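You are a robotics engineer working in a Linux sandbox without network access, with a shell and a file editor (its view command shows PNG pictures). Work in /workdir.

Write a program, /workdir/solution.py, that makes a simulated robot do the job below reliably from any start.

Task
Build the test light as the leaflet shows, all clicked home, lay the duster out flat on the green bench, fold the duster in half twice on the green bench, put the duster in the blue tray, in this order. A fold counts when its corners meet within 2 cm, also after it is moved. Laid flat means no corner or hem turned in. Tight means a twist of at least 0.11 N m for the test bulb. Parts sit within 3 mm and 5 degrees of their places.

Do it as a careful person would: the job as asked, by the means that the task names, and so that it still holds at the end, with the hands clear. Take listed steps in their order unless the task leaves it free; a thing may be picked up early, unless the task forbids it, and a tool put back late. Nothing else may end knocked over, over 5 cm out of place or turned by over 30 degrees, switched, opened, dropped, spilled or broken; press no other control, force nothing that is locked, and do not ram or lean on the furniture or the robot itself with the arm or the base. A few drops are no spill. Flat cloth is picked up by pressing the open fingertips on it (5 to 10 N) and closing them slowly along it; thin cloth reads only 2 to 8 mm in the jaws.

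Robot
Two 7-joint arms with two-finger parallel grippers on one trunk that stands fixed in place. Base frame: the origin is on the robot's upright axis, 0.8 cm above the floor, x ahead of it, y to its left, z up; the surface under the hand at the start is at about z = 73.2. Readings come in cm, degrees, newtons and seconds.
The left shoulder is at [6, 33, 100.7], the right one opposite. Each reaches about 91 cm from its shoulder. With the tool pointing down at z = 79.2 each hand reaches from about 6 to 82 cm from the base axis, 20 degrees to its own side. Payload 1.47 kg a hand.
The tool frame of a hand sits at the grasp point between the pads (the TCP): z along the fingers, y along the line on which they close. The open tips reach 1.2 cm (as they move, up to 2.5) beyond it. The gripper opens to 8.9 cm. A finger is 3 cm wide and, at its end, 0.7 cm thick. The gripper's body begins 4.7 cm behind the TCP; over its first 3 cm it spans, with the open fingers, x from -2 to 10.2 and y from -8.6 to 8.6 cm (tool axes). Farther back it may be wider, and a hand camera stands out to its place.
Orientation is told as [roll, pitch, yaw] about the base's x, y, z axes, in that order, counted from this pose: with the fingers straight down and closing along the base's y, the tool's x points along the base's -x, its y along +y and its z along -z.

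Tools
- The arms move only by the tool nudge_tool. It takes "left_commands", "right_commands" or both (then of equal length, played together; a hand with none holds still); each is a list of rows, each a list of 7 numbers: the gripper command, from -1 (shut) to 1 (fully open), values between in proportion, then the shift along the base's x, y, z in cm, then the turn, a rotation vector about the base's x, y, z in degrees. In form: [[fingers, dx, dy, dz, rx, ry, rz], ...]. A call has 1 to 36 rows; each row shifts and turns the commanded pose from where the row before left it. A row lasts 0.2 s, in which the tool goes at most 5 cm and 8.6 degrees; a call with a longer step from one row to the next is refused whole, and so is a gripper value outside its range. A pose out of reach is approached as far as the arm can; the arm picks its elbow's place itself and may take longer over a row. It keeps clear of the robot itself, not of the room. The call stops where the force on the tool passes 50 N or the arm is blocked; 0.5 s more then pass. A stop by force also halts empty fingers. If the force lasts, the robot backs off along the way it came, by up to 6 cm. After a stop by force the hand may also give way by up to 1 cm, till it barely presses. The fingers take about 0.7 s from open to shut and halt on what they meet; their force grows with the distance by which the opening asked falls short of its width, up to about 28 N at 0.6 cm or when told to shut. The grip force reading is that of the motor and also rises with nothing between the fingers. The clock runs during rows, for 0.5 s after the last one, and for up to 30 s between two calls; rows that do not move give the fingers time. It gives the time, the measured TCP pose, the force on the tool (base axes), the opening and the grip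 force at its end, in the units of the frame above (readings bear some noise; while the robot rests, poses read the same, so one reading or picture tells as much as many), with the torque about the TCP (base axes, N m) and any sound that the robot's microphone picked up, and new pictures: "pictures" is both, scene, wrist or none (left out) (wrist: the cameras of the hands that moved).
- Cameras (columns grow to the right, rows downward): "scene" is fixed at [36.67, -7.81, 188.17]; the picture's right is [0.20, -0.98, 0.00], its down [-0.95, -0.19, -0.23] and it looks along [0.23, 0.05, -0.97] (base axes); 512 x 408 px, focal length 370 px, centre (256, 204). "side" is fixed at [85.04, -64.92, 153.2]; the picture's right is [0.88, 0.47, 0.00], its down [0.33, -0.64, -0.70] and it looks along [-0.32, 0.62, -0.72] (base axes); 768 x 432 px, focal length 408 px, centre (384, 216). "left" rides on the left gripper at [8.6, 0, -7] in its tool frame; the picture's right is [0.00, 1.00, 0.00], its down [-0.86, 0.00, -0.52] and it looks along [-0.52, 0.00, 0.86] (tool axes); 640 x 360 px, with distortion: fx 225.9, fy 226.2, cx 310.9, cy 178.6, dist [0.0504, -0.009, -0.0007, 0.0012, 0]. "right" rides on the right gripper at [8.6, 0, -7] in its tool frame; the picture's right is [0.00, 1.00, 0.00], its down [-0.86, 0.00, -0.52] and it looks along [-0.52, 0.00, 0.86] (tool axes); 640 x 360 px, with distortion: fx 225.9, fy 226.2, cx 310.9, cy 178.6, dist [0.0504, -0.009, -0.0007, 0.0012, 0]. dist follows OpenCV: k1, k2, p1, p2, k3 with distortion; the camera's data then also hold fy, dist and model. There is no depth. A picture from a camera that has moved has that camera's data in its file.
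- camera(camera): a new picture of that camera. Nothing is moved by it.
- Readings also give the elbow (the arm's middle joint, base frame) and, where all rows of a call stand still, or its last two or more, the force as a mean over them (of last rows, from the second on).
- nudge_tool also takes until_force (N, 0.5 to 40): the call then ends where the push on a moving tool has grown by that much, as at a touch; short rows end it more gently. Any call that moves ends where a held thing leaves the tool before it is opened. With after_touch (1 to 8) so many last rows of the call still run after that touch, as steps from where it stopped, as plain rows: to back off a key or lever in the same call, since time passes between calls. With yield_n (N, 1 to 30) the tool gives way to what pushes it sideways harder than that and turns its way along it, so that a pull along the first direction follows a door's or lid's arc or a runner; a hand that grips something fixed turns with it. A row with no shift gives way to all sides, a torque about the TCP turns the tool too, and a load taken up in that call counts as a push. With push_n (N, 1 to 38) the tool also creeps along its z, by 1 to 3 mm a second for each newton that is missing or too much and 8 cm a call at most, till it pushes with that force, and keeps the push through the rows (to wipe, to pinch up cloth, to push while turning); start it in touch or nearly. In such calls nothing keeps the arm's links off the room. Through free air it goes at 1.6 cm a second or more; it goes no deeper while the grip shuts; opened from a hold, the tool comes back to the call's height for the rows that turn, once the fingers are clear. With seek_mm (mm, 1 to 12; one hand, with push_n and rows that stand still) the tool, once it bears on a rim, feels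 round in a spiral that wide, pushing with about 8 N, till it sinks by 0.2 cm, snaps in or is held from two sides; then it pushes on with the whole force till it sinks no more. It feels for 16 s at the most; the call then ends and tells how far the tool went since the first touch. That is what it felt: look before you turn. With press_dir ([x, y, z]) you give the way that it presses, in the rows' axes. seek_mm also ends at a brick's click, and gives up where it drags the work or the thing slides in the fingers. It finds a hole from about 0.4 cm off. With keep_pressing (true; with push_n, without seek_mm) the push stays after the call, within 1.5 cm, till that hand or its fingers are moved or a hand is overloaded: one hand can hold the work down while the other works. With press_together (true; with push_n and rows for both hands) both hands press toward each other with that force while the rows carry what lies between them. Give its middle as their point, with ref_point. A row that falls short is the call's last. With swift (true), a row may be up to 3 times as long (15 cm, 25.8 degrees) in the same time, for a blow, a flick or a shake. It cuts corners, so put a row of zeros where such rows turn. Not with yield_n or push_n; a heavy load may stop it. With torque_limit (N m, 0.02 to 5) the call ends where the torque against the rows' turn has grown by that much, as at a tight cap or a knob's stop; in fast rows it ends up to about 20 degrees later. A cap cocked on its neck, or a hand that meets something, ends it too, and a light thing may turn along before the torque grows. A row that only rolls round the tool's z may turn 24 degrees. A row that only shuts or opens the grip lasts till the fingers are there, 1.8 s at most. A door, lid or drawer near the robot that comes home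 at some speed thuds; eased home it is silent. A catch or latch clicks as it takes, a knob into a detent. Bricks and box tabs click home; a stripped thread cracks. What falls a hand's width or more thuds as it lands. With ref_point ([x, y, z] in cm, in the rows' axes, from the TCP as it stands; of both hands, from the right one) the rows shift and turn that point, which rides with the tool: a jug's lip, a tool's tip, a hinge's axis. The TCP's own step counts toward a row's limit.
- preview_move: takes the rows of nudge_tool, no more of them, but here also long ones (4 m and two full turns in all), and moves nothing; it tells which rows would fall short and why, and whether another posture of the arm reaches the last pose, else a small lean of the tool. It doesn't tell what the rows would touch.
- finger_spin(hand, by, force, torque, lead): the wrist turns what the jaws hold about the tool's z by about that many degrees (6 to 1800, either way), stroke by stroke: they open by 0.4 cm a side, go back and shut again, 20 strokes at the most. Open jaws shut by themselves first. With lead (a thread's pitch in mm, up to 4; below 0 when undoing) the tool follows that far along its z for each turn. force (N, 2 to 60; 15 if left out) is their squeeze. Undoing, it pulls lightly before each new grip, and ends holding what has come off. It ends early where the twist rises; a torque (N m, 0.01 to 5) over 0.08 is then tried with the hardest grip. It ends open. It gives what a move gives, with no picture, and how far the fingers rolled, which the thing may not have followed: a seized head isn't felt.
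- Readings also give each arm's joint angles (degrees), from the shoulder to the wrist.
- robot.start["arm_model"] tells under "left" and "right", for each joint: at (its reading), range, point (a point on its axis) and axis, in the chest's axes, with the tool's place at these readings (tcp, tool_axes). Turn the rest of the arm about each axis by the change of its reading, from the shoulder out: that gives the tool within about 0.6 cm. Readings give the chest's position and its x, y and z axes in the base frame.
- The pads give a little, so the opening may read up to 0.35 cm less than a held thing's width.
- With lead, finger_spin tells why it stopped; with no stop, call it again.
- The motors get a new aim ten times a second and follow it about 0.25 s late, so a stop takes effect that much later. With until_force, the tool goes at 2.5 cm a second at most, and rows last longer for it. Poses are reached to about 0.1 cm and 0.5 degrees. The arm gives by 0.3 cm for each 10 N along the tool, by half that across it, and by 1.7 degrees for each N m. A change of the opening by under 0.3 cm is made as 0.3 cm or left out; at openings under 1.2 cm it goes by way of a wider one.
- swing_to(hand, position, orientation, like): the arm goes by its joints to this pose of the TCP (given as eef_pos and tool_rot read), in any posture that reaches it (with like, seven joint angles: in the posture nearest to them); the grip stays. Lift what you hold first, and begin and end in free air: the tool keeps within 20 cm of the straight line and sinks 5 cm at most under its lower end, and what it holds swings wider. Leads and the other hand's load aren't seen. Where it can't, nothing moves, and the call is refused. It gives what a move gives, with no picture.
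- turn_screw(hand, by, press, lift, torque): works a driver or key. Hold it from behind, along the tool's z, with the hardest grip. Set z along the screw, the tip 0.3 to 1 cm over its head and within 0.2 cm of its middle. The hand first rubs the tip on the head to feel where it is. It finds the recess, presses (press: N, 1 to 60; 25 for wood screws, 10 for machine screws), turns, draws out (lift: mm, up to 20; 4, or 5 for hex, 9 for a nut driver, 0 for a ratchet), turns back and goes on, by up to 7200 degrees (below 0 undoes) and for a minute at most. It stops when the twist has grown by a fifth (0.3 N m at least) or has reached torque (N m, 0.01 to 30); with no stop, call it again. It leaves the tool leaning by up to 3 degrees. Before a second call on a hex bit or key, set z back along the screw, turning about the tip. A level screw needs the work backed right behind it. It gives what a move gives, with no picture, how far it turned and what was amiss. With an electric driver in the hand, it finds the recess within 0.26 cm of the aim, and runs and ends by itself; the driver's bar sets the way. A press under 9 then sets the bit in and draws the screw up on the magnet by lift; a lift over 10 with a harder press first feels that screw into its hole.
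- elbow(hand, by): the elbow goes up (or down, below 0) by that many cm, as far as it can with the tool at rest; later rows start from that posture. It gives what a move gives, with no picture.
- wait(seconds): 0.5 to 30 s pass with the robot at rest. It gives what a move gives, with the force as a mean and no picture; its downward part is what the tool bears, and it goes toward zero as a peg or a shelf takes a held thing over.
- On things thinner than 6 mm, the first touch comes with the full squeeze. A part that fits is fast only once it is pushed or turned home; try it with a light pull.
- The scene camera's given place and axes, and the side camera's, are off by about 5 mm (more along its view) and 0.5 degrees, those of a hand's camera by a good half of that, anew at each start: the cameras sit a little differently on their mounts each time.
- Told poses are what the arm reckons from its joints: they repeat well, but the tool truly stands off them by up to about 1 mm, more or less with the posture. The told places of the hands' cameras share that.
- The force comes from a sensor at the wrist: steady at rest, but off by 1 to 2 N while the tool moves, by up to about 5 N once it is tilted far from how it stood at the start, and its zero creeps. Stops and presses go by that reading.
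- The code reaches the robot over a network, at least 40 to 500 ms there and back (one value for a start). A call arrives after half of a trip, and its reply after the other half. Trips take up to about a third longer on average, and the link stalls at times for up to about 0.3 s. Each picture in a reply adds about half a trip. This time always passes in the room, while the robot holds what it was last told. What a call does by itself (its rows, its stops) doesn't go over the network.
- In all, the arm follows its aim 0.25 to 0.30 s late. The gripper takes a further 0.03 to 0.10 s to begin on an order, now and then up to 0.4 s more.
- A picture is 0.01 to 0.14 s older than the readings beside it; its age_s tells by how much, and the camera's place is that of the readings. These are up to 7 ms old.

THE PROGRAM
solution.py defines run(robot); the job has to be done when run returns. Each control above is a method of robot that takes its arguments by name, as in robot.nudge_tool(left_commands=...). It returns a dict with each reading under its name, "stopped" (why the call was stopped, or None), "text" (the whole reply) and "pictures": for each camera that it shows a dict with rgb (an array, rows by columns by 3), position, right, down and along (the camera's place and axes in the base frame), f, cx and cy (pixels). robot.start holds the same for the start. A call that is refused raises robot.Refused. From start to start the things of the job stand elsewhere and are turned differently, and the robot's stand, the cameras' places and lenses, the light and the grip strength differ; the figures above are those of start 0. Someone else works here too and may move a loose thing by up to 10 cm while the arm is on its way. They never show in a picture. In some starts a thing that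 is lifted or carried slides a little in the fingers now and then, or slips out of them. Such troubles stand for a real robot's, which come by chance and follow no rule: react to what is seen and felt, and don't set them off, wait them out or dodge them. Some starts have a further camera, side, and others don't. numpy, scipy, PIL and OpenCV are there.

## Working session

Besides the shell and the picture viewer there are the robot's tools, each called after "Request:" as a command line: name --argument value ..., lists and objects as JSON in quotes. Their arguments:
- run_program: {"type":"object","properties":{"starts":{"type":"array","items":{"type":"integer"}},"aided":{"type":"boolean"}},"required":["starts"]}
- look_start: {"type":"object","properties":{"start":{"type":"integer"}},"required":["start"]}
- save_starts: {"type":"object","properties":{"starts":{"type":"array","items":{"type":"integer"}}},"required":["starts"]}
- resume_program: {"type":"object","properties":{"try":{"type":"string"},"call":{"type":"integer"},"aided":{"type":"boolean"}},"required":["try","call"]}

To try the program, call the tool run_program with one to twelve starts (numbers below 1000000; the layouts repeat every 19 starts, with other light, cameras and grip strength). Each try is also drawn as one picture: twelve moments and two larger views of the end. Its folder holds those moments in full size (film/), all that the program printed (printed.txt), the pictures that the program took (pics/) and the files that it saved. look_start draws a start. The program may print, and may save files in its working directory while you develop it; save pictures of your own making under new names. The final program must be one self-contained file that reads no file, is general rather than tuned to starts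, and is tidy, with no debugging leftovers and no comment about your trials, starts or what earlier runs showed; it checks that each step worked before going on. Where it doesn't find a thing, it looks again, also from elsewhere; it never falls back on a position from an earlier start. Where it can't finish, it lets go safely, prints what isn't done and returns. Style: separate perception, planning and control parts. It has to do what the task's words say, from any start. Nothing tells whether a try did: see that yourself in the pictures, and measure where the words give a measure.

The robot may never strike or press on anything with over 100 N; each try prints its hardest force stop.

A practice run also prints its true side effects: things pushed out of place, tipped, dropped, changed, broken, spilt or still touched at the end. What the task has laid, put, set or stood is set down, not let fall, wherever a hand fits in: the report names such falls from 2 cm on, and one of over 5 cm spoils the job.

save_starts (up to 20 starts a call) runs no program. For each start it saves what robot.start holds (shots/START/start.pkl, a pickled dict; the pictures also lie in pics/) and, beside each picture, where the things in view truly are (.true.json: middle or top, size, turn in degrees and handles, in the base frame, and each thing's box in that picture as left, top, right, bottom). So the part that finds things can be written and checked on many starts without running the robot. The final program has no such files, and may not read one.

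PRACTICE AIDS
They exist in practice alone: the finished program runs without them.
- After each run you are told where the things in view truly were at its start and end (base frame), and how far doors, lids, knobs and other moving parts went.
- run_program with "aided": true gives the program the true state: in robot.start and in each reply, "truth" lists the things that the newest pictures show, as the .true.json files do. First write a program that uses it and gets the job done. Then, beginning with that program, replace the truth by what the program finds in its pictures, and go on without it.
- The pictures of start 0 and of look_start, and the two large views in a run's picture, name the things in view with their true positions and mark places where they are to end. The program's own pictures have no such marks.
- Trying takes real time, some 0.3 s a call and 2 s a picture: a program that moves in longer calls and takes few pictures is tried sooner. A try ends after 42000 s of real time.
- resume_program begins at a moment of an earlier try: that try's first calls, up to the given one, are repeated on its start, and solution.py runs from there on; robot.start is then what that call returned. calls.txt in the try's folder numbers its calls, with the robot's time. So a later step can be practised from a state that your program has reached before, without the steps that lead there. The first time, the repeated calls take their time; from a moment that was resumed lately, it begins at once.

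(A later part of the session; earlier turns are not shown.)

```bash
cd /workdir && cat dev/ch.py dev/e2.py
```

```text
_TOP=[0]
def corners(F): return apply(inverse(F),TRUTH['duster']['own_corners'])
def save_top(im,tag):
    cv2.putText(im,tag,(3,345),0,0.45,(255,255,255),1); cv2.imwrite('top%02d.png'%_TOP[0],im); _TOP[0]+=1
def top_image(v,c,half=22):
    k=176/half; P=at_height(grid(np.array(c)-half,np.array(c)+half-1/k,1/k),.2)
    im=v.sample(v.rgb,P)[::-1,::-1,::-1].copy(); return im,k
def survey(l,c,tag,H=40,half=22):
    if l.asked<8: l.move(raised(l.aim,1),opening=8.88)
    cand=[];cost=[]
    for da in range(-140,141,20):
        for ln in (18,10,0):
            a=l.outward(c)+da; R=attitude(a,heading(a)*ln); cand.append(pose_of(np.r_[c+heading(a)*H*np.tan(np.radians(18-ln)),H]-R@[8.56,0,-7],R)); cost.append(abs(da)/60+(18-ln)/5)
    cand=np.array(cand); q,ok=l.arm.solve(l.frame@cand); ok&=apply(inverse(l.frame),l.arm.chain(q)[1][:,3])[:,1]<55
    l.swing(cand[np.argmin(np.where(ok,cost,99))]); v=l.view(); keep(v,'top')
    im,k=top_image(v,c,half); C=corners(l.frame)
    for i,p in enumerate(C):
        o=(int((c[1]+half-p[1])*k),int((c[0]+half-p[0])*k)); cv2.circle(im,o,2,(0,0,255),1); cv2.putText(im,'%d'%i,(o[0]+5,o[1]),0,0.35,(255,0,0),1)
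    save_top(im,'%s %s open %.2f'%(start_id(),tag,TRUTH['duster']['lies_open'])); log(tag,'t%.0f'%l.link.reading['clock'],TRUTH['duster']['lies_open'],C.round(1).tolist()); survey.v=v; return C
def snap(h,tag):
    v=h.view(); save_top(cv2.resize(v.rgb[::-1,::-1,::-1][80:230,254:404],(352,352),interpolation=cv2.INTER_CUBIC),tag+' w%.2f'%h.opening); log(tag,h.opening,corners(h.frame).round(1).tolist())
def scene(L,F,c,tag):
    p=L.call('camera',camera='scene')['pictures']['scene']; v=View(p,inverse(F)@View.told_pose(p))
    save_top(cv2.resize(cv2.getRectSubPix(v.rgb[...,::-1].copy(),(200,200),tuple(v.project(c))),(352,352),interpolation=cv2.INTER_CUBIC),tag)
def both(hands,*stations,step=4.5,opening=None,**o):
    ways=[[h.aim] for h in hands]
    for st in stations:
        n=max(len(h.way(w[-1],p,step)) for h,w,p in zip(hands,ways,st))
        for h,w,p in zip(hands,ways,st): w+=h.way(w[-1],p,step,n)
    rows={}
    for h,w in zip(hands,ways): h.commanded=h.frame@w[-1]; rows[h.side+'_commands']=[h.row(a,b,opening) for a,b in zip(w,w[1:])]
    for i in range(0,len(ways[0])-1,36):
        x=hands[0].link.call('nudge_tool',**{k:v[i:i+36] for k,v in rows.items()},**o)
        if x['stopped']: raise Mishap(x['stopped'])
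    if 'reach' in x['text']: log(extra(x)[:200])
    return x
def facing(h,p,closing):
    a=bearing(closing)+90
    return a if abs(wrap(a-h.outward(p)))<=90 else a+180
def pinch(h,p,R,w,push=6,n=5):
    h.move(tipp([*p,5],R,w),tipp([*p,.5],R,w),opening=w)
    h.fingers(w,w,*np.linspace(w,1.2,n),0,0,push_n=push); log('pinch',h.side,h.opening,h.pose[:3,3]-[*p,0])
def lift(h,dz): h.move(raised(h.aim,dz))
def easy(h,p,az,w=0,lean=(0,0)):
    out=heading(h.outward(p)); cand=np.array([tipp(p,attitude(az,np.array(lean)+out*a),w) for a in sorted(range(-40,61,5),key=abs)])
    ok=h.arm.solve(h.frame@cand)[1]
    if not ok.any(): raise Mishap('no pose %s'%p)
    return cand[np.argmax(ok)]
def slide(h,p,d,push=5,w=1.5,step=1.2,az=None,z=.6):
    p=np.array(p[:2],float); d=np.array(d,float)
    if az is None: az=facing(h,p,[d[1],-d[0]])
    P=easy(h,[*p,z],az,w); t=time.time()
    h.move(raised(P,6),P,opening=w); n=int(np.ceil(length(d)/step))
    x=h.play([h.row(np.eye(4),np.eye(4))]*3+[h.row(np.eye(4),pose_of([*d/n,0]))]*n,push_n=push)
    log('slide',h.pose[:3,3]-P[:3,3],h.read('wrist_force'),'%.0f'%(time.time()-t),x['stopped']); h.move(raised(h.pose,7))
CELL=.25
def cloth_mask(v,c,half=27):
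    P=grid(np.array(c)-half,np.array(c)+half,CELL); hsv=cv2.cvtColor(v.sample(v.rgb,at_height(P,.3)),cv2.COLOR_RGB2HSV)
    m=(hsv[...,0]>17)&(hsv[...,0]<33)&(hsv[...,1]>140); m=ndimage.binary_opening(m); lab,n=ndimage.label(m)
    return P,ndimage.binary_fill_holes(lab==np.argmax(np.bincount(lab.ravel())[1:])+1)
def ready(l,r):
    r.swing(easy(r,[*(r.shoulder[:2]+heading(-10)*38),24],-10)); l.move(pose_of([-8,22,24],l.pose[:3,:3])); l.swing(easy(l,[-8,22,22],l.outward([-8,22])))
def sorted_corners(F):
    C=corners(F)[:,:2]; c=C.mean(0)
    return [C[np.argmax((C-c)@s)] for s in((-1,1),(-1,-1),(1,1),(1,-1))]  # NL NR FL FR
def peek(h,p,az,lean,dist,tag,crop=130):
    """oblique close look at p; the camera stands on side az of it"""
    R=attitude(az,-heading(az)*lean); d=R@unit([-.35,0,.94]); P=pose_of(np.array(p)-d*dist-R@[8.56,0,-7],R)
    if h.asked<8: h.move(raised(h.aim,.5),opening=8.88)
    h.swing(P); v=h.view(); keep(v,'peek')
    save_top(cv2.resize(cv2.getRectSubPix(v.rgb[...,::-1].copy(),(2*crop,2*crop),tuple(v.project(p)))[::-1,::-1],(352,352),interpolation=cv2.INTER_CUBIC),tag)

def pinch2(hs,ps,Rs,w,push=6,n=5):
    both(hs,[tipp([*p,5],R,w) for p,R in zip(ps,Rs)],[tipp([*p,.4+1.5*abs(R[2,0])],R,w) for p,R in zip(ps,Rs)],opening=w)
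    ws=[w,w,*np.linspace(w,1.2,n),0]
    x=hs[0].link.call('nudge_tool',**{h.side+'_commands':[h.row(np.eye(4),np.eye(4),v) for v in ws] for h in hs},push_n=push)
    for h in hs: h.commanded=None
    log('pinch',[(h.opening,h.read('wrist_force')[2]) for h in hs])
def fold1(L,l,r,F,depth=1.3,inset=3.2,over=0,sweep=3,low=.8,w=3.5,lean=0):
    NL,NR,FL,FR=sorted_corners(F); hs=(l,r)
    along=unit(FL+FR-NL-NR); across=unit(NL-NR+FL-FR); az=bearing(along)
    p=[NL+along*(depth-1.5)-across*inset,NR+along*(depth-1.5)+across*inset]
    q=[FL+along*over-across*inset,FR+along*over+across*inset]
    for h,a in zip(hs,p): h.swing(easy(h,[*a,16],az))
    pinch2(hs,p,[attitude(az,along*lean)]*2,w)
    st=[]
    for t in np.linspace(0,1,9)[1:]:
        s=(1-np.cos(np.pi*t))/2; z=low*s+9.5*np.sin(np.pi*t)
        st.append([easy(h,[*(a+(b-a)*s),z],az) for h,a,b in zip(hs,p,q)])
    both(hs,*st[:1],step=2.5); snap(l,'up'); both(hs,*st[1:],step=2.5)
    snap(l,'end')
    both(hs,st[-1],st[-1],opening=w); snap(l,'open')
    both(hs,[easy(h,[*(b+along*sweep),low],az,w) for h,b in zip(hs,q)],step=1); snap(l,'swept')
    both(hs,[easy(h,[*(b+along*sweep),8],az,w) for h,b in zip(hs,q)],[easy(h,[*(b-along*4),16],az,w) for h,b in zip(hs,q)])
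    r.swing(easy(r,[*(r.shoulder[:2]+heading(-10)*38),24],-10))
    return (NL+NR+3*FL+3*FR)/8
def zfold(L,hs,F,ps,along,azs,ends,depth=1.9,w=3.5,run=19,hang=24.5,see=True,low=.6):
    """ps pinch points; ends(): the bottom edge's places under each hand"""
    for h,a,b in zip(hs,ps,azs): h.swing(easy(h,[*a,16],b))
    pinch2(hs,ps,[easy(h,[*a,0],b)[:3,:3] for h,a,b in zip(hs,ps,azs)],w)
    at=lambda s,z:[easy(h,[*(a+along*s),z],b) for h,a,b in zip(hs,ps,azs)]
    c=np.mean(ps,0)+along*8
    both(hs,at(0,3),at(2,12),at(1,hang+1.5),step=3)
    if see: sideview(L,F,[*c,10],'hang')
    both(hs,at(7,hang-1.2),at(13,hang-5),at(run,hang-13),step=2)
    if see: sideview(L,F,[*c,10],'laid')
    both(hs,at(run-4,8),at(run-9,4.5),step=2)
    snap(hs[0],'back'); qs=[e+along*depth for e in ends()]
    both(hs,[easy(h,[*q,2.5],b) for h,q,b in zip(hs,qs,azs)],step=2); snap(hs[0],'over'); qs=[e+along*depth for e in ends()]
    both(hs,[easy(h,[*q,low],b) for h,q,b in zip(hs,qs,azs)],step=2)
    L.call('nudge_tool',**{h.side+'_commands':[h.row(np.eye(4),np.eye(4),v) for v in(1.3,2.5,4,5)] for h in hs})
    for h in hs: h.commanded=None
    snap(hs[0],'open')
    both(hs,[easy(h,[*q,8],b,w) for h,q,b in zip(hs,qs,azs)],[easy(h,[*q,16],b,w) for h,q,b in zip(hs,qs,azs)])
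def sideview(L,F,c,tag):
    p=L.call('camera',camera='side')['pictures']['side']; v=View(p,inverse(F)@View.told_pose(p))
    save_top(cv2.resize(cv2.getRectSubPix(v.rgb[...,::-1].copy(),(180,180),tuple(v.project(c))),(352,352),interpolation=cv2.INTER_CUBIC),tag); log(tag,corners(F).round(1).tolist())
def park(r): r.swing(easy(r,[*(r.shoulder[:2]+heading(-10)*38),24],-10))
def midfold(L,hs,F,ps,along,azs,w=4.5,hang=12,run=15,lean=30,push=6,see=True):
    for h,a,b in zip(hs,ps,azs): h.swing(easy(h,[*a,14],b))
    for k in range(4):
        pinch2(hs,[p+along*(0,.4,-.4,0)[k] for p in ps],[easy(h,[*a,0],b)[:3,:3] for h,a,b in zip(hs,ps,azs)],w,push=push,n=7)
        if all(.1<h.opening<.62 for h in hs): break
        snap(hs[0],'bad')
        for h in hs: h.fingers(1.3,2.2,3.3,w,push_n=3); h.move(raised(h.pose,3))
    at=lambda s,z,k=0:[easy(h,[*(a+along*s),z],b,lean=-along*lean*k) for h,a,b in zip(hs,ps,azs)]
    c=np.mean(ps,0); s0=-6
    both(hs,at(0,2),step=2); snap(hs[0],'up')
    both(hs,at(0,hang-2),at(0,hang+1.5),at(s0,hang+1.5),step=2.5)
    if see: sideview(L,F,[*c,8],'hang')
    both(hs,at(s0+4,hang-.8),at(s0+8,hang-3.5,.3),at(s0+run-3,4,.7),at(s0+run,1,1),step=1.5)
    snap(hs[0],'laid')
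    L.call('nudge_tool',**{h.side+'_commands':[h.row(np.eye(4),pose_of([*along*.5,.3]),v) for v in(1.3,2.2,3,3,3,3)] for h in hs})
    for h in hs: h.commanded=None
    snap(hs[0],'open'); both(hs,at(s0+run+4,10))
def grab(h,p,az,inward,w=3.2,gap=.3,push=6,thick=.6):
    """trapped-edge pinch at edge point p"""
    for k,ww in enumerate((w,w+.55,w-.5,w+1.1)):
        a=p+inward*(ww/2-gap); R=easy(h,[*a,0],az)[:3,:3]
        pinch2((h,),[a],[R],ww,push=push)
        if .1<h.opening<thick: return a
        snap(h,'bad'); h.fingers(1.3,2.2,ww,push_n=3); h.move(raised(h.pose,3))
    raise Mishap('no pinch')
def flip(L,h,F,p,along,az,target,w=3.2,lean=38,short=2.2,low=1.2,see=True):
    h.swing(easy(h,[*p,14],az)); a=grab(h,p,az,along,w); b=target()-along*short
    st=[]
    for t in np.linspace(0,1,9)[1:]:
        s=(1-np.cos(np.pi*t))/2; z=low*s+9.5*np.sin(np.pi*t)
        st.append(easy(h,[*(a+(b-a)*s),z],az,lean=-along*lean*np.clip(1.6*t-.5,0,1)))
    h.move(*st[:4],step=2.5)
    if see: sideview(L,F,[*(a+b)/2,5],'mid')
    h.move(*st[4:],step=2); snap(h,'end')
    h.play([h.row(np.eye(4),pose_of([*along*.7,.35]),v) for v in(1.3,1.6,1.6,1.6,1.6,1.6)]); h.commanded=None; snap(h,'open'); lift(h,10)
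def packet(l,F):
    c=corners(F).mean(0)[:2] if l.view() else 0; survey(l,c+[6,-6],'start',H=26,half=12); _TOP[0]-=1; P,m=cloth_mask(survey.v,c+[6,-6],12)
    B=cv2.boxPoints(cv2.minAreaRect(P[m].astype(np.float32))); c=B.mean(0); M=(B+np.roll(B,1,0))/2; e=M[np.argmin(M[:,1])]; v=unit(c-e); return c,np.array([v[1],-v[0]]),v
def carry(L,l,F,a,inward,w,push,hang):
    az=bearing(inward)-90
    l.swing(easy(l,[*a,14],az))
    for k in range(4):
        pinch2((l,),[a+inward*(0,.55,.25,.8)[k]],[attitude(az)],w,push=push,n=7)
        if .4<l.opening<.8: break
        snap(l,'bad'); l.fingers(*np.linspace(1.3,w,6),push_n=push); l.move(raised(l.pose,3)); snap(l,'undone')
    l.move(easy(l,[*a,2],az),step=2); snap(l,'up'); l.move(easy(l,[*a+inward*2,hang+5],az),step=2.5); snap(l,'hang')
    T=apply(inverse(F),TRUTH['blue tray']['top'])[:2]; d=-np.round(inward); az=bearing(d)+90; at=lambda s,z:easy(l,[*(T+d*s),z+.4],az)
    l.move(at(-6,hang+5),step=3); l.move(at(-6,hang+.7),at(-2,hang-1.2),at(2,hang*.4),at(3.5,.6),step=1.5); snap(l,'laid')
    l.fingers(1.3,2.5,3.5,4.5,w+1); snap(l,'open'); lift(l,10); survey(l,T,'tray',H=26,half=12)
def run(robot):
    L,l,r,F=rig(robot)
    pos=lambda n:apply(inverse(F),TRUTH[n]['centre'])
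    def rep(tag,n,x=None,pic=False):
        x=x or L.reading; v=r.view()
        if pic: keep(v,tag); save_top(cv2.resize(v.rgb[::-1,::-1,::-1][80:230,254:404],(352,352),interpolation=cv2.INTER_CUBIC),tag)
        log(tag,n.split()[0],pos(n),TRUTH[n]['yaw'],TRUTH[n]['tilt'],'tipz %.2f'%(r.pose[:3,3]+r.pose[:3,2]*tip_reach(r.opening))[2],'w',r.opening,'Fz',r.read('wrist_force')[2],heard(x))
    def pick(P,w): r.move(pose_of(at_height(r.aim[:3,3],17),r.aim[:3,:3])); r.swing(raised(P,15)); r.move(raised(P,3),opening=min(w+1.6,8.88)); r.move(P,step=1,until_force=6); r.fingers(w+.5,0,0)
    def insert(n,seat,R,w,h,rim,top):
        P=tipp([*seat,rim+h+0.4],R,w); r.move(pose_of(at_height(r.pose[:3,3],12),r.aim[:3,:3]),pose_of(at_height(P[:3,3],12),R),raised(P,1)); r.move(P,step=1,until_force=5); rep('over',n,pic=True)
        x=r.move(raised(P,-2),step=.2,until_force=3); rep('touch',n,x)
        if pos(n)[2]>top/2+1.1+.3: x=r.fingers(0,0,0,push_n=10,seek_mm=4); rep('seek',n,x)
        r.fingers(w+.8,w+.8); r.move(tipp([*seat,top+.7],R,0)); r.fingers(0,0); r.move(tipp([*seat,top-.5],R,0),step=.2,until_force=3); rep('on',n)
        rep('bear',n,bear(r,36)); bear(r,2); r.move(raised(r.pose,3)); rep('left',n,pic=True)
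    def stand(n,az,L_,w,S,az2):
        c=pos(n); d=heading(az); a=57; R1=attitude(az,d*a); corner=np.r_[c[:2]-d*(L_/2-.4),.1]; P=tipp(corner+R1[:,0]*1.55,R1,w); pick(P,w); rep('tiltpick',n,pic=True)
        R2=attitude(az2,-heading(az2)*(90-a)); M=R2@R1.T; Q=pose_of(np.r_[S,L_/2]+M@(P[:3,3]-c),R2)
        r.move(raised(P,14),raised(Q,14),raised(Q,.7)); x=r.move(raised(Q,-.5),step=.15,until_force=2); rep('touch',n,x); r.fingers(w+.4,w+1.5,w+1.5); r.move(raised(Q,3)); rep('stood',n,pic=True)
    def stage(n,az,w):
        c=pos(n); pick(tipp(at_height(c,.15),attitude(az),w),w); Q=tipp([-14,-4,.17],attitude(40),w); r.move(raised(r.aim,14),raised(Q,14),Q); r.fingers(w+1.5,w+1.5); rep('laid',n)
    try:
        r.view()
        n='switch module'; pick(tipp(at_height(pos(n),.9),attitude(-83),4),4); insert(n,(0,-.24),attitude(-90),4,.9,2.8,4.5)
        n='fuse bridge'; stage(n,-100,3.6); stand(n,40,2.2,3.6,(-14,-4),-70)
        pick(tipp(at_height(pos(n),.9),attitude(20),1.4),1.4); insert(n,(2.1,-5.8),attitude(-90),1.4,.9,2.8,4.4)
        n='probe terminal'; stage(n,-100,1.4); stand(n,40,2.2,1.4,(-14,-4),-70)
        pick(tipp(at_height(pos(n),1.0),attitude(-90),1.4),1.4); insert(n,(-2,-6.9),attitude(-90),1.4,1.0,2.9,4.4)
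    except Exception as e: log('EXC',repr(e))
```

```bash
cd /workdir && mkdir -p view && cat > /tmp/m.py <<'E'
import sys,glob; sys.path.insert(0,'dev'); from lib import *; from mont import mont
fs=sorted(glob.glob('runs/059_start4/v/*.pkl'))
ims=[loadv(f).rgb[...,::-1] for f in fs]
cv2.imwrite('view/a.png',mont(ims[:8],2,1.0))
print(json.dumps(loadv(fs[-1]).d['truth'],indent=None)[:4000])
E
python /tmp/m.py
```

```text
{"skirt ring": {"name": "skirt ring", "centre": [35.9, -24.2, 75.1], "size": [4.6, 4.6, 1.8], "yaw": 78.0, "tilt": 0, "foot_top_z": [74.2, 76.0]}, "bulb holder": {"name": "bulb holder", "centre": [42.2, 2.9, 76.2], "size": [3.8, 3.8, 4.0], "yaw": -35.0, "tilt": 0, "foot_top_z": [74.2, 78.2]}, "test bulb": {"name": "test bulb", "centre": [66.7, 3.6, 76.2], "size": [4.5, 4.5, 7.8], "yaw": 118.0, "tilt": 80, "foot_top_z": [72.4, 79.9]}, "switch module": {"name": "switch module", "centre": [43.8, -22.6, 75.4], "size": [2.2, 4.0, 2.3], "yaw": 171.0, "tilt": 0, "foot_top_z": [74.2, 76.5]}, "fuse bridge": {"name": "fuse bridge", "centre": [38.2, -12.1, 74.9], "size": [3.6, 1.4, 2.2], "yaw": -1.0, "tilt": 90, "foot_top_z": [74.2, 75.6]}, "pilot neon": {"name": "pilot neon", "centre": [37.5, -6.5, 74.9], "size": [1.4, 1.4, 2.1], "yaw": 15.0, "tilt": 90, "foot_top_z": [74.2, 75.6]}, "probe terminal": {"name": "probe terminal", "centre": [57.4, -13.9, 74.9], "size": [1.4, 1.4, 2.2], "yaw": 80.0, "tilt": 90, "foot_top_z": [74.2, 75.6]}, "duster": {"name": "duster", "centre": [56.2, 17.5, 76.0], "corners": [[63.4, 8.6, 74.4], [62.1, 22.8, 74.3], [49.1, 25.4, 74.5], [53.8, 8.6, 74.6]], "top_z": 79.6, "own_corners": [[49.1, 25.4, 74.5], [50.8, 15.9, 74.4], [56.4, 13.4, 77.7], [62.1, 22.8, 74.3]], "lies_open": 0.27}, "green bench": {"name": "green bench", "top": [63.7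, -33.4, 74.2], "size": [171.0, 68.0], "yaw": -93.0}, "blue tray": {"name": "blue tray", "top": [51.9, 40.6, 74.6], "size": [19.0, 19.0], "yaw": -93.0}, "solder reel": {"name": "solder reel", "centre": [49.6, -44.8, 78.6], "size": [4.4, 4.4, 2.2], "yaw": -93.0, "tilt": 0, "foot_top_z": [77.5, 79.7]}, "folded beige shorts": {"name": "folded beige shorts", "centre": [44.3, -48.7, 75.0], "size": [31.7, 27.8, 1.6], "yaw": -94.0, "tilt": 0, "foot_top_z": [73.9, 76.1]}, "red tape": {"name": "red tape", "centre": [42.8, -53.0, 78.4], "size": [5.4, 5.4, 1.9], "yaw": -93.0, "tilt": 0, "foot_top_z": [77.5, 79.4]}, "dish": {"name": "dish", "centre": [67.9, -51.7, 75.3], "size": [17.0, 9.0, 2.2], "yaw": -93.0, "tilt": 0, "foot_top_z": [74.2, 76.4]}, "leaflet": {"name": "leaflet", "centre": [84.7, -1.5, 87.5], "size": [42.0, 19.3, 26.5], "yaw": -89.0, "tilt": 0, "foot_top_z": [74.2, 100.8]}}
```

View /workdir/view/a.png

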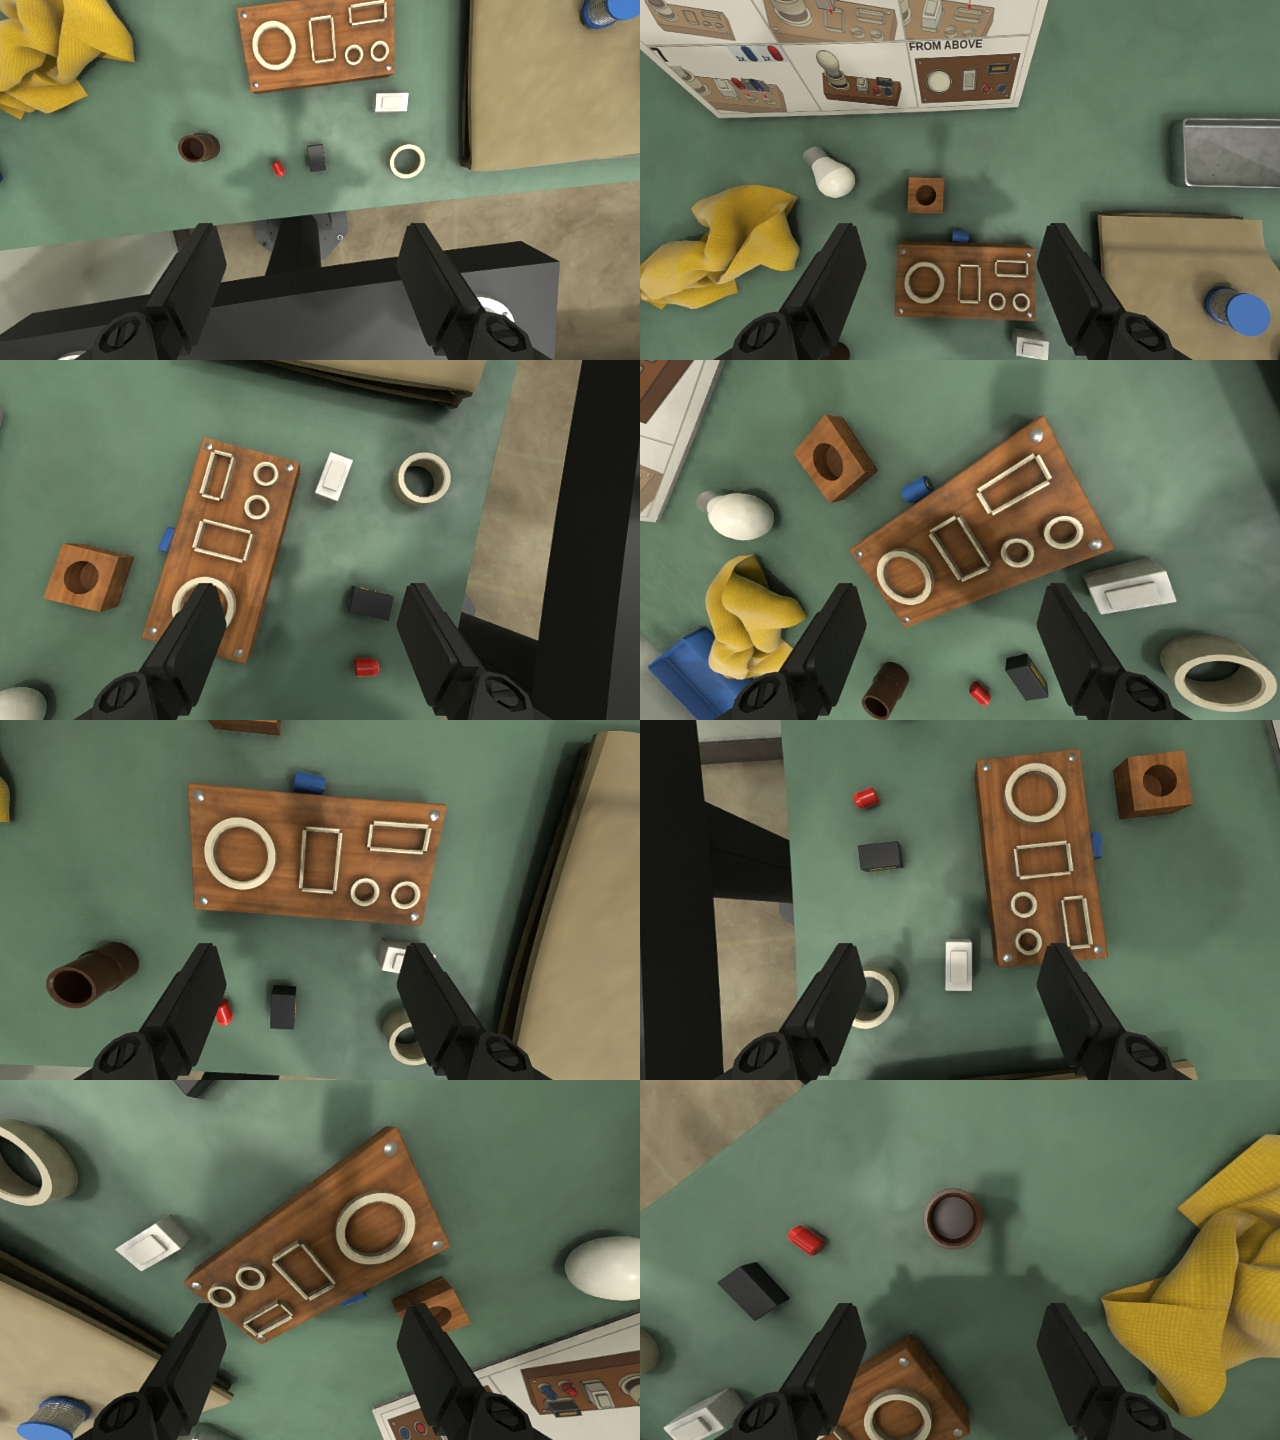

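```bash
cd /workdir && cat > /tmp/m.py <<'E'
import sys,glob; sys.path.insert(0,'dev'); from lib import *; from mont import mont
ims=[]
for s in (1,3,4,16,17):
  for f in sorted(glob.glob(f'runs/059_start{s}/v/*.pkl'))[7:]:
    v=loadv(f); n=150 if 'bulb' in f else 100 if any(k in f for k in('holder','ring','module','bridge')) else 60
    ims.append(cv2.resize(cv2.getRectSubPix(v.rgb[...,::-1].copy(),(n,n),tuple(v.project(v.d['c']))),(140,140),interpolation=cv2.INTER_CUBIC))
cv2.imwrite('view/a.png',mont(ims,13,1.0))
E
python /tmp/m.py
```

```text
(no output)
```

View /workdir/view/a.png

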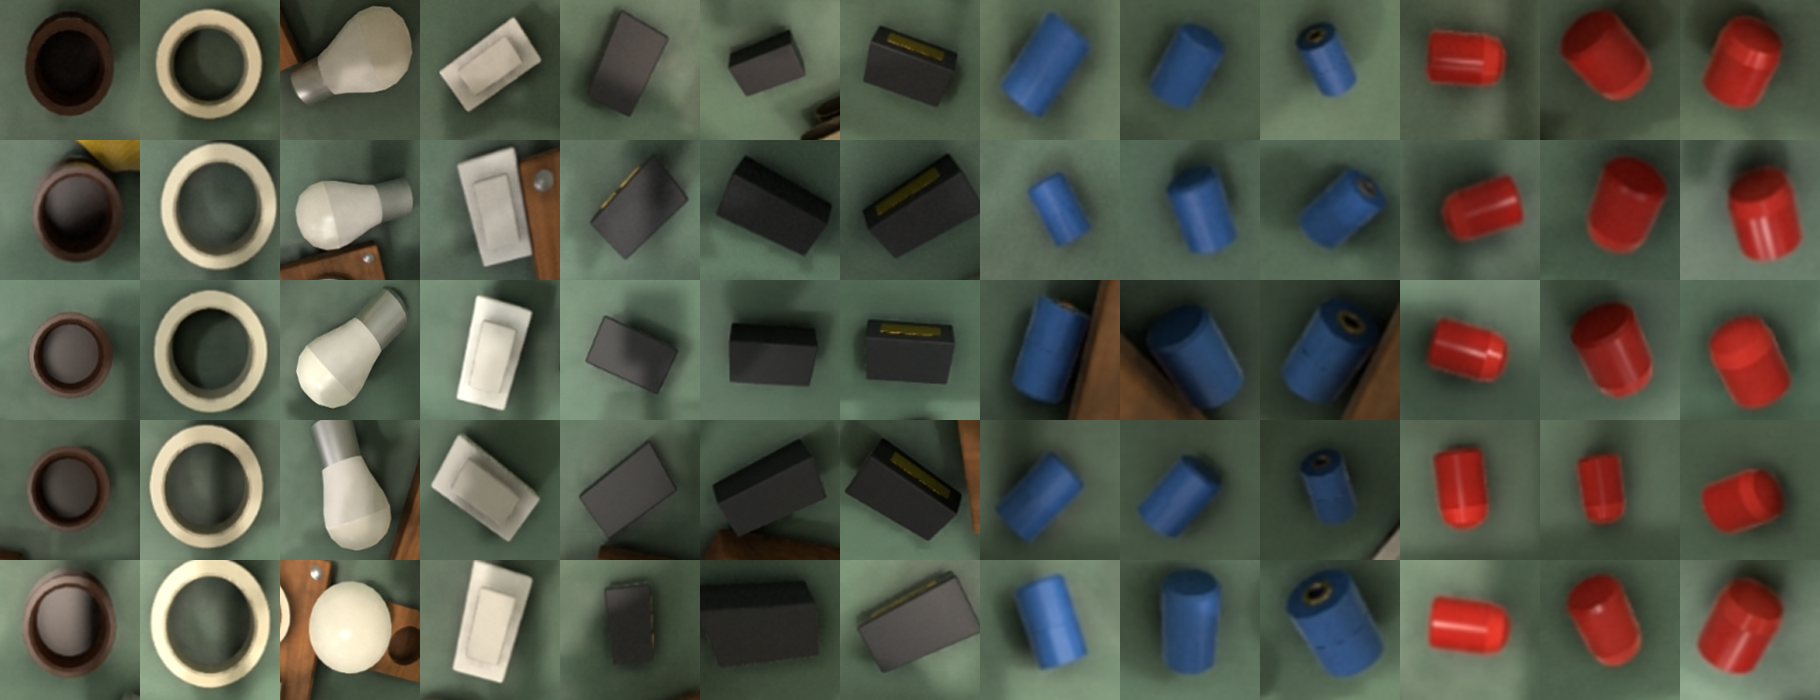

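```bash
cd /workdir && cat > /tmp/m.py <<'E'
import sys,glob; sys.path.insert(0,'dev'); from lib import *; from mont import mont
ims=[]
for s,k in ((4,4),(17,4)):
    v=loadv(sorted(glob.glob(f'runs/059_start{s}/v/*.pkl'))[k])
    P=at_height(grid((-5.5,-10),(5.5,10),1/60),2.8)
    pix=v.project(P).astype(np.float32)
    im=cv2.remap(v.rgb,pix,None,cv2.INTER_CUBIC)[::-1,::-1,::-1].copy()
    for x in range(-5,6):
        for y in range(-9,10): cv2.circle(im,(int((10-y)*60),int((5.5-x)*60)),1,(255,0,0),-1)
    ims.append(im); print(v.eye)
cv2.imwrite('view/a.png',mont(ims[:1],1,1.0))
E
python /tmp/m.py
```

```text
[ 0.59  0.08 19.3 ]
[ 0.59  0.09 19.16]
```

View /workdir/view/a.png

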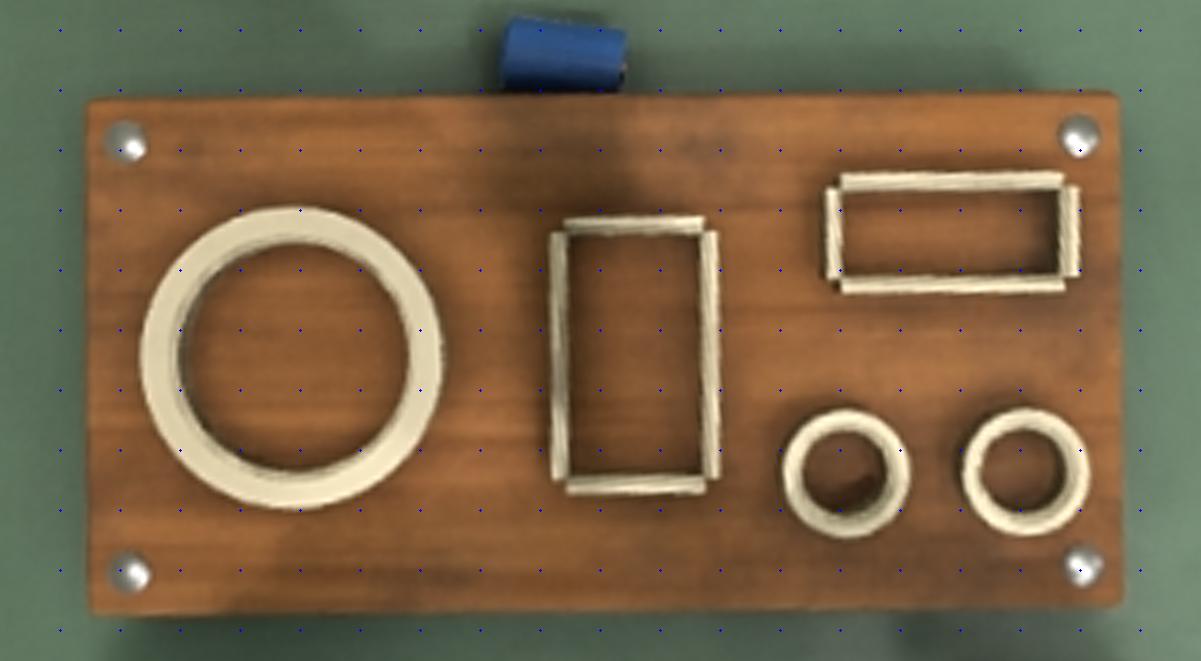

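```bash
cd /workdir && python - <<'E'
import re
s=open('src/10_models.py').read()
s=s.replace('''    x, y = size_x / 2, size_y / 2
    return [box(low, (x + wall, y + wall, top)) * [side, side, 1] for side in (1, -1)
            for low in ((x, -y - wall, bottom), (-x - wall, y, bottom))]''','''    x, y = size_x / 2, size_y / 2
    walls = box((x, -y, bottom), (x + wall, y, top)), box((-x, y, bottom), (x, y + wall, top))
    return [corners * [side, side, 1] for side in (1, -1) for corners in walls]''')
s=s.replace('''BOARD = slab(*BOARD_SIZE[:2], 0, BOARD_SIZE[2])
''','''BOARD = slab(*BOARD_SIZE[:2], 0, BOARD_SIZE[2])


def rim(part, wall):
    """The pale rim round a part's seat on the board."""
    width, depth = part.size[:2] + 0.12
    height = RIM_TOP - BOARD_SIZE[2]
    pieces = tube(width / 2, width / 2 + wall, 0, height) if part.is_round else fence(width, depth, wall, 0, height)
    return [apply(part.seat, piece) for piece in pieces]


RIMS = {part: rim(part, 0.6 if part is HOLDER else 0.3) for part in (HOLDER, SWITCH, FUSE, PROBE, NEON)}
''')
open('src/10_models.py','w').write(s)
s=open('src/20_view.py').read()
s=s.rstrip()+'''

    def window(self, points, margin):
        """Left, top, width and height of the part of the picture round the points."""
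        pixels = np.clip(self.project(points), -margin, np.array(self.rgb.shape[1::-1]) + margin)
        return tuple(int(v) for v in (*(pixels.min(0) - margin), *(np.ptp(pixels, axis=0) + 2 * margin)))

    def silhouette(self, pieces, window):
        """How much of each pixel of the window the convex pieces cover."""
        canvas = np.zeros((4 * window[3], 4 * window[2]), np.uint8)
        pixels = np.clip((self.project(np.concatenate(pieces)) - window[:2]) * 4 + 1.5, -1e4, 1e4)
        for corners in np.split(np.round(16 * pixels).astype(np.int32), np.cumsum([len(p) for p in pieces])[:-1]):
            cv2.fillConvexPoly(canvas, cv2.convexHull(corners), 255, shift=4)
        return cv2.resize(canvas, window[2:], interpolation=cv2.INTER_AREA) / np.float32(255)


def cut_out(image, window):
    return cv2.warpAffine(image, np.float32([[1, 0, -window[0]], [0, 1, -window[1]]]), window[2:])


'''
open('src/20_view.py','w').write(s)
E
cat > src/24_board.py <<'E'
def match_rims(view, pieces, reach):
    """The shift in pixels from where the rims should be in the view to where they are, and how well they match."""
    left, top, width, height = window = view.window(np.concatenate(pieces), 4)
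    tops = [piece[piece[:, 2] > RIM_TOP - 0.01] for piece in pieces]
    template = 0.45 * view.silhouette(pieces, window) + 0.55 * view.silhouette(tops, window)
    if np.sum(template * cut_out(view.unhidden(), window)) <= 0.97 * template.sum():
        return np.zeros(2), 0
    area = cut_out(view.rgb[..., 2], (left - reach, top - reach, width + 2 * reach, height + 2 * reach))
    match = cv2.matchTemplate(area.astype(np.float32), cv2.GaussianBlur(template, (0, 0), 0.8), cv2.TM_CCOEFF_NORMED)
    _, best, _, (x, y) = cv2.minMaxLoc(match[1:-1, 1:-1])
    before, at, after = np.stack([match[y + 1, x:x + 3], match[y:y + 3, x + 1]], 1)
    return np.array([x, y]) + 1 - reach + (after - before) / np.maximum(4 * at - 2 * (before + after), 1e-6), best


E
./build.sh; cat > dev/cal0.py <<'E'
import sys,glob; sys.path.insert(0,'dev'); from lib import *
def small(p): return pose_of(p[:3],turn(p[3:6]))
S=(1,3,4,16,17,8)
V={s:[loadv(f) for f in sorted(glob.glob(f'runs/059_start{s}/v/*cal.pkl'))] for s in S}
parts=list(RIMS); C=np.array([at_height(p.seat[:3,3],2.7) for p in parts])
OBS={};PAR={}
def setp(s,p):
    B=pose_of(p[:3],turn(UP*p[3]))
    for v in V[s]:
        v.tool=inverse(B)@v.d['tool']; v.pose=v.tool@v.d['mount']@small(p[4:10])
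        v.focal=np.array([v.d['f'],v.d['fy']])*(1+(p[10]/100 if len(p)>10 else 0))
for s in S:
    p=np.zeros(10)
    for reach in (18,6,3):
        setp(s,p); obs=[]
        for v in V[s]:
            for i,q in enumerate(parts):
                d,m=match_rims(v,RIMS[q],reach)
                if m>.5: obs.append((v,i,v.project(C[i])+d,m))
        def res(p):
            setp(s,p); return np.r_[np.concatenate([v.project(C[i])-o for v,i,o,m in obs])/.3,p[4:10]/.35]
        x=optimize.least_squares(res,p,loss='soft_l1',f_scale=2); p=x.x
    print(s,len(obs),'%.2f'%min(o[3] for o in obs),p,'rms %.2f'%(x.fun[:-6].std()*.3)); OBS[s]=obs; PAR[s]=p
def res(z):
    D=z[:15].reshape(5,3); out=[D[:,:2].mean(0)*100,D[:,2].mean(keepdims=True)*100,[100*(D[0,0]-D[1,0])]]
    for k,s in enumerate(S):
        p=z[15+11*k:26+11*k]; setp(s,p); out+=[np.concatenate([v.project(C[i]+D[i])-o for v,i,o,m in OBS[s]])/.3,p[4:10]/.35]
    return np.concatenate(out)
x=optimize.least_squares(res,np.r_[np.zeros(15),np.concatenate([np.r_[PAR[s],0] for s in S])],loss='soft_l1',f_scale=2)
np.set_printoptions(precision=3); print(C+x.x[:15].reshape(5,3)); print(x.x[15:].reshape(-1,11)); print(x.fun.std()*.3)
E
python dev/cal0.py
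```

```text
1 23 0.69 [-0.02  0.02  0.08 -0.19  0.09  0.1  -0.31 -0.43 -0.11 -0.08] rms 0.78
3 20 0.70 [-0.05 -0.04 -0.05 -0.4  -0.1  -0.04 -0.09 -0.04 -0.68 -0.11] rms 0.76
4 21 0.63 [-0.25 -0.27  0.08  0.25 -0.1  -0.18 -0.1  -0.08  0.37  0.07] rms 0.75
16 21 0.71 [-0.24  0.06 -0.19  0.13  0.13 -0.02 -0.04  0.53 -0.08 -0.12] rms 0.79
17 24 0.60 [ 0.05 -0.08 -0.06 -0.55  0.07 -0.04  0.39 -0.31 -0.09  0.  ] rms 0.77
8 16 0.73 [-0.2  -0.03 -0.18  0.66 -0.28 -0.47  0.34 -0.81  0.75  0.1 ] rms 0.71
[[-0.009  5.39   2.688]
 [-0.009 -0.303  2.698]
 [ 1.987 -5.584  2.693]
 [-2.    -6.79   2.709]
 [-2.    -3.793  2.711]]
[[-0.036  0.053 -0.021 -0.066  0.038  0.171 -0.261 -0.122  0.077 -0.02   1.427]
 [-0.069 -0.017 -0.04  -0.132 -0.255  0.005 -0.195  0.064 -0.232 -0.19   1.561]
 [-0.284 -0.253  0.119  0.335 -0.113 -0.083 -0.124  0.167  0.344  0.114  0.775]
 [-0.279  0.05  -0.055  0.45   0.059 -0.07  -0.227  0.156  0.101 -0.168  1.448]
 [ 0.005 -0.051 -0.003 -0.301 -0.021  0.054  0.555 -0.114  0.161 -0.004 -0.421]
 [-0.256 -0.095 -0.002  0.599 -0.056 -0.155  0.205  0.016  0.149  0.188  1.044]]
0.13373702931358977
```

```bash
cd /workdir && sed -i 's/(0, 5.48, /(0, 5.2, /g; s/(0, -0.24, 2.2)/(0, -0.5, 2.2)/; s/(1.97, -5.52, 2.2)/(2, -5.8, 2.2)/; s/(-2.0, -6.9, 2.2)/(-2, -7, 2.2)/; s/(-2.0, -3.9, 2.2)/(-2, -4, 2.2)/' src/10_models.py && sed -i 's/\[-12.39,18.32,0\]/[-12.5,18.5,0]/' dev/hooks.py && ./build.sh && cat > dev/cal0.py <<'E'
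import sys,glob; sys.path.insert(0,'dev'); from lib import *
def small(p): return pose_of(p[:3],turn(p[3:6]))
S=(1,3,4,16,17,8)
V={s:[loadv(f) for f in sorted(glob.glob(f'runs/059_start{s}/v/*.pkl'))] for s in S}
parts=list(RIMS); C=np.array([at_height(p.seat[:3,3],2.7) for p in parts])
def setp(s,p):
    B=pose_of(p[:3],turn(UP*p[3]))
    for v in V[s]:
        v.tool=inverse(B)@v.d['tool']; v.pose=v.tool@v.d['mount']@small(p[4:10])
        v.focal=np.array([v.d['f'],v.d['fy']])*(1+p[10]/100); v.centre=np.array([v.d['cx'],v.d['cy']])+p[11:13]; v.distortion=v.d['dist']+[p[13]/100,0,0,0,0]
for s in S:
  print(s,V[s][0].d['f'],V[s][0].d['cx'],V[s][0].d['dist'])
  for sig,sl in (([1.5,.001,.001,.001],slice(2,7)),([1.5,.001,.001,.001],slice(0,7)),([1.5,.001,.001,.001],slice(0,20)),([1.5,3,3,1],slice(0,20))):
    p=np.zeros(14)
    for reach in (18,6,3):
        setp(s,p); obs=[]
        for v in V[s][sl]:
            for i,q in enumerate(parts):
                d,m=match_rims(v,RIMS[q],reach)
                if m>.6: obs.append((v,i,v.project(C[i])+d,m))
        def res(p):
            setp(s,p); return np.r_[np.concatenate([v.project(C[i])-o for v,i,o,m in obs])/.3,p[4:]/([.35]*6+sig)]
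        x=optimize.least_squares(res,p,loss='soft_l1',f_scale=2); p=x.x
    print('  ',len(obs),p,'rms %.2f'%(x.fun[:-10].std()*.3))
E
python dev/cal0.py
```

```text
1 225.9 310.9 [ 0.05 -0.01 -0.    0.    0.  ]
   23 [-0.04  0.25  0.01  0.02  0.02  0.17 -0.15 -0.15  0.14 -0.06  0.32  0.   -0.   -0.  ] rms 0.11
   33 [-0.04  0.25  0.02  0.09  0.02  0.17 -0.14 -0.14  0.14 -0.13  0.21  0.   -0.   -0.  ] rms 0.11
   42 [-0.04  0.25  0.    0.06  0.03  0.18 -0.15 -0.13  0.1  -0.11  0.31  0.    0.   -0.  ] rms 0.16
   42 [-0.04  0.25  0.    0.06  0.04  0.18 -0.13 -0.15  0.1  -0.1   0.27  0.02  0.08 -0.2 ] rms 0.16
3 225.9 310.9 [ 0.05 -0.01 -0.    0.    0.  ]
   21 [-0.08  0.18 -0.04 -0.06 -0.22 -0.02 -0.12 -0.02 -0.38 -0.18  0.84  0.   -0.   -0.  ] rms 0.16
   31 [-0.08  0.18 -0.03  0.02 -0.25 -0.09 -0.12 -0.24 -0.28 -0.22  0.8  -0.   -0.   -0.  ] rms 0.15
   40 [-0.08  0.18 -0.03  0.06 -0.21 -0.09 -0.02 -0.25 -0.4  -0.22  0.25 -0.   -0.    0.  ] rms 0.21
   40 [-0.08  0.18 -0.03  0.04 -0.22 -0.11 -0.04 -0.01 -0.47 -0.21  0.3  -0.58 -1.3   0.29] rms 0.16
4 225.9 310.9 [ 0.05 -0.01 -0.    0.    0.  ]
   21 [-0.29 -0.05  0.1   0.36 -0.1  -0.13 -0.11  0.04  0.31  0.13  0.63 -0.   -0.   -0.  ] rms 0.15
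   30 [-0.28 -0.05  0.1   0.35 -0.1  -0.13 -0.05  0.02  0.29  0.14  0.22 -0.   -0.   -0.  ] rms 0.14
   46 [-0.28 -0.04  0.08  0.41 -0.05 -0.13 -0.03  0.05  0.14  0.06  0.18 -0.   -0.   -0.  ] rms 0.26
   46 [-0.28 -0.05  0.07  0.4  -0.07 -0.15 -0.03  0.11  0.03  0.08  0.24 -0.79 -0.46 -0.09] rms 0.23
16 225.9 310.9 [ 0.05 -0.01 -0.    0.    0.  ]
   20 [-0.28  0.25 -0.07  0.51  0.07 -0.08 -0.2   0.17  0.08 -0.18  1.15 -0.   -0.    0.  ] rms 0.17
   31 [-0.29  0.26 -0.07  0.58 -0.02 -0.12 -0.11  0.02  0.37 -0.19  0.51 -0.   -0.    0.  ] rms 0.17
   43 [-0.29  0.25 -0.06  0.57 -0.02 -0.11 -0.06  0.03  0.36 -0.2   0.2  -0.    0.    0.  ] rms 0.20
   43 [-0.28  0.25 -0.06  0.55 -0.03 -0.11 -0.14  0.03  0.23 -0.18  0.6  -0.79  0.12  0.11] rms 0.17
17 225.9 310.9 [ 0.05 -0.01 -0.    0.    0.  ]
   23 [ 0.    0.15 -0.02 -0.24 -0.03  0.01  0.5  -0.25  0.2  -0.   -0.2  -0.   -0.   -0.  ] rms 0.16
   32 [ 0.    0.15 -0.03 -0.23 -0.07  0.02  0.44 -0.22  0.32  0.03  0.3  -0.   -0.   -0.  ] rms 0.16
   45 [-0.01  0.15 -0.   -0.16 -0.07  0.02  0.42 -0.25  0.3  -0.03  0.25 -0.    0.   -0.  ] rms 0.17
   45 [-0.01  0.15 -0.   -0.14 -0.08  0.02  0.43 -0.21  0.27 -0.03  0.3  -0.28 -0.17 -0.2 ] rms 0.16
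8 225.9 310.9 [ 0.05 -0.01 -0.    0.    0.  ]
   16 [-0.26  0.11 -0.02  0.66 -0.07 -0.2   0.25 -0.11  0.18  0.18  0.66 -0.   -0.   -0.  ] rms 0.10
   25 [-0.25  0.09  0.03  0.51  0.01 -0.18  0.31 -0.06 -0.02  0.31  0.04  0.   -0.   -0.  ] rms 0.13
   25 [-0.25  0.09  0.03  0.51  0.01 -0.18  0.31 -0.06 -0.02  0.31  0.04  0.   -0.   -0.  ] rms 0.13
   25 [-0.25  0.1   0.01  0.52  0.01 -0.23  0.32  0.09  0.02  0.29  0.21  0.33 -1.15 -0.34] rms 0.10
```

```bash
cd /workdir && cat >> src/24_board.py <<'E'
def calibrate(views, told_mount):
    """Fits the board's pose and the camera's mount to the rims in one hand's views, and corrects the views."""
    tools = [view.tool for view in views]

    def place(guess):
        board, mount = pose_of(guess[:3], turn(UP * guess[3])), told_mount @ pose_of(guess[4:7], turn(guess[7:]))
        for view, tool in zip(views, tools):
            view.tool = inverse(board) @ tool
            view.pose = view.tool @ mount
        return board, mount

    def misses(guess):
        place(guess)
        return np.concatenate([view.project(point) - pixel for view, point, pixel in sightings] + [guess[4:]]) / 0.3

    guess = np.zeros(10)
    for reach in (18, 6, 3):
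        place(guess)
        sightings = []
        for view, (part, pieces) in itertools.product(views, RIMS.items()):
            shift, match = match_rims(view, pieces, reach)
            point = at_height(part.seat[:3, 3], RIM_TOP)
            if match > 0.6:
                sightings.append((view, point, view.project(point) + shift))
        if len(sightings) < min(3 * len(views), 12):
            raise Mishap("the board's seats aren't seen clearly")
        guess = optimize.least_squares(misses, guess, loss="soft_l1", f_scale=2).x
    if np.median(np.abs(misses(guess))) > 2:
        raise Mishap("the pictures of the board disagree")
    return place(guess)


E
./build.sh; cat > dev/pv.py <<'E'
import sys,glob; sys.path.insert(0,'dev'); from lib import *; from mont import mont
TN={HOLDER:'bulb holder',RING:'skirt ring',BULB:'test bulb',SWITCH:'switch module',FUSE:'fuse bridge',PROBE:'probe terminal',NEON:'pilot neon'}
def calibrated(s):
    V=[loadv(f) for f in sorted(glob.glob(f'runs/059_start{s}/v/*.pkl'))]
    B,m=calibrate(V[:7],V[0].d['mount'])
    for v in V[7:]: v.tool=inverse(B)@v.tool; v.pose=v.tool@m
    return V,V[0].d['frame']@B
def true_pose(p,T,F):
    t=T[TN[p]]; return p.resting(apply(inverse(F),t['centre']),t['yaw']-bearing(F[:3,0])+(90 if p is FUSE else 0),t['tilt'])
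def outline(v,pieces,n=None,size=200,im=None):
    c=np.concatenate(pieces); w=v.window(c,8); n=max(w[2:]); w=(w[0]-(n-w[2])//2,w[1]-(n-w[3])//2,n,n)
    im=cv2.resize(cut_out(v.rgb[...,::-1].copy() if im is None else im,w),(size,size),interpolation=cv2.INTER_CUBIC)
    m=cv2.resize(v.silhouette(pieces,w),(size,size),interpolation=cv2.INTER_LINEAR)>.5
    cv2.drawContours(im,cv2.findContours(m.astype(np.uint8),cv2.RETR_LIST,cv2.CHAIN_APPROX_NONE)[0],-1,(0,255,255),1); return im
IDX={HOLDER:[7],RING:[8],BULB:[9],SWITCH:[10],FUSE:[11,12,13],PROBE:[14,15,16],NEON:[17,18,19]}
E
cat > /tmp/m.py <<'E'
import sys; sys.path.insert(0,'dev'); from pv import *
ims=[]
for s in (1,3,4,17):
    V,F=calibrated(s)
    for p,k in ((HOLDER,7),(HOLDER,4),(RING,8),(BULB,9),(SWITCH,10),(FUSE,13),(PROBE,16),(NEON,17)):
        v=V[k]; P=true_pose(p,v.d['truth'],F); ims.append(outline(v,[apply(P,q) for q in p.pieces],size=220))
cv2.imwrite('view/a.png',mont(ims,8,1.0))
E
time python /tmp/m.py
```

```text
real	0m2.352s
user	0m2.381s
sys	0m0.116s
```

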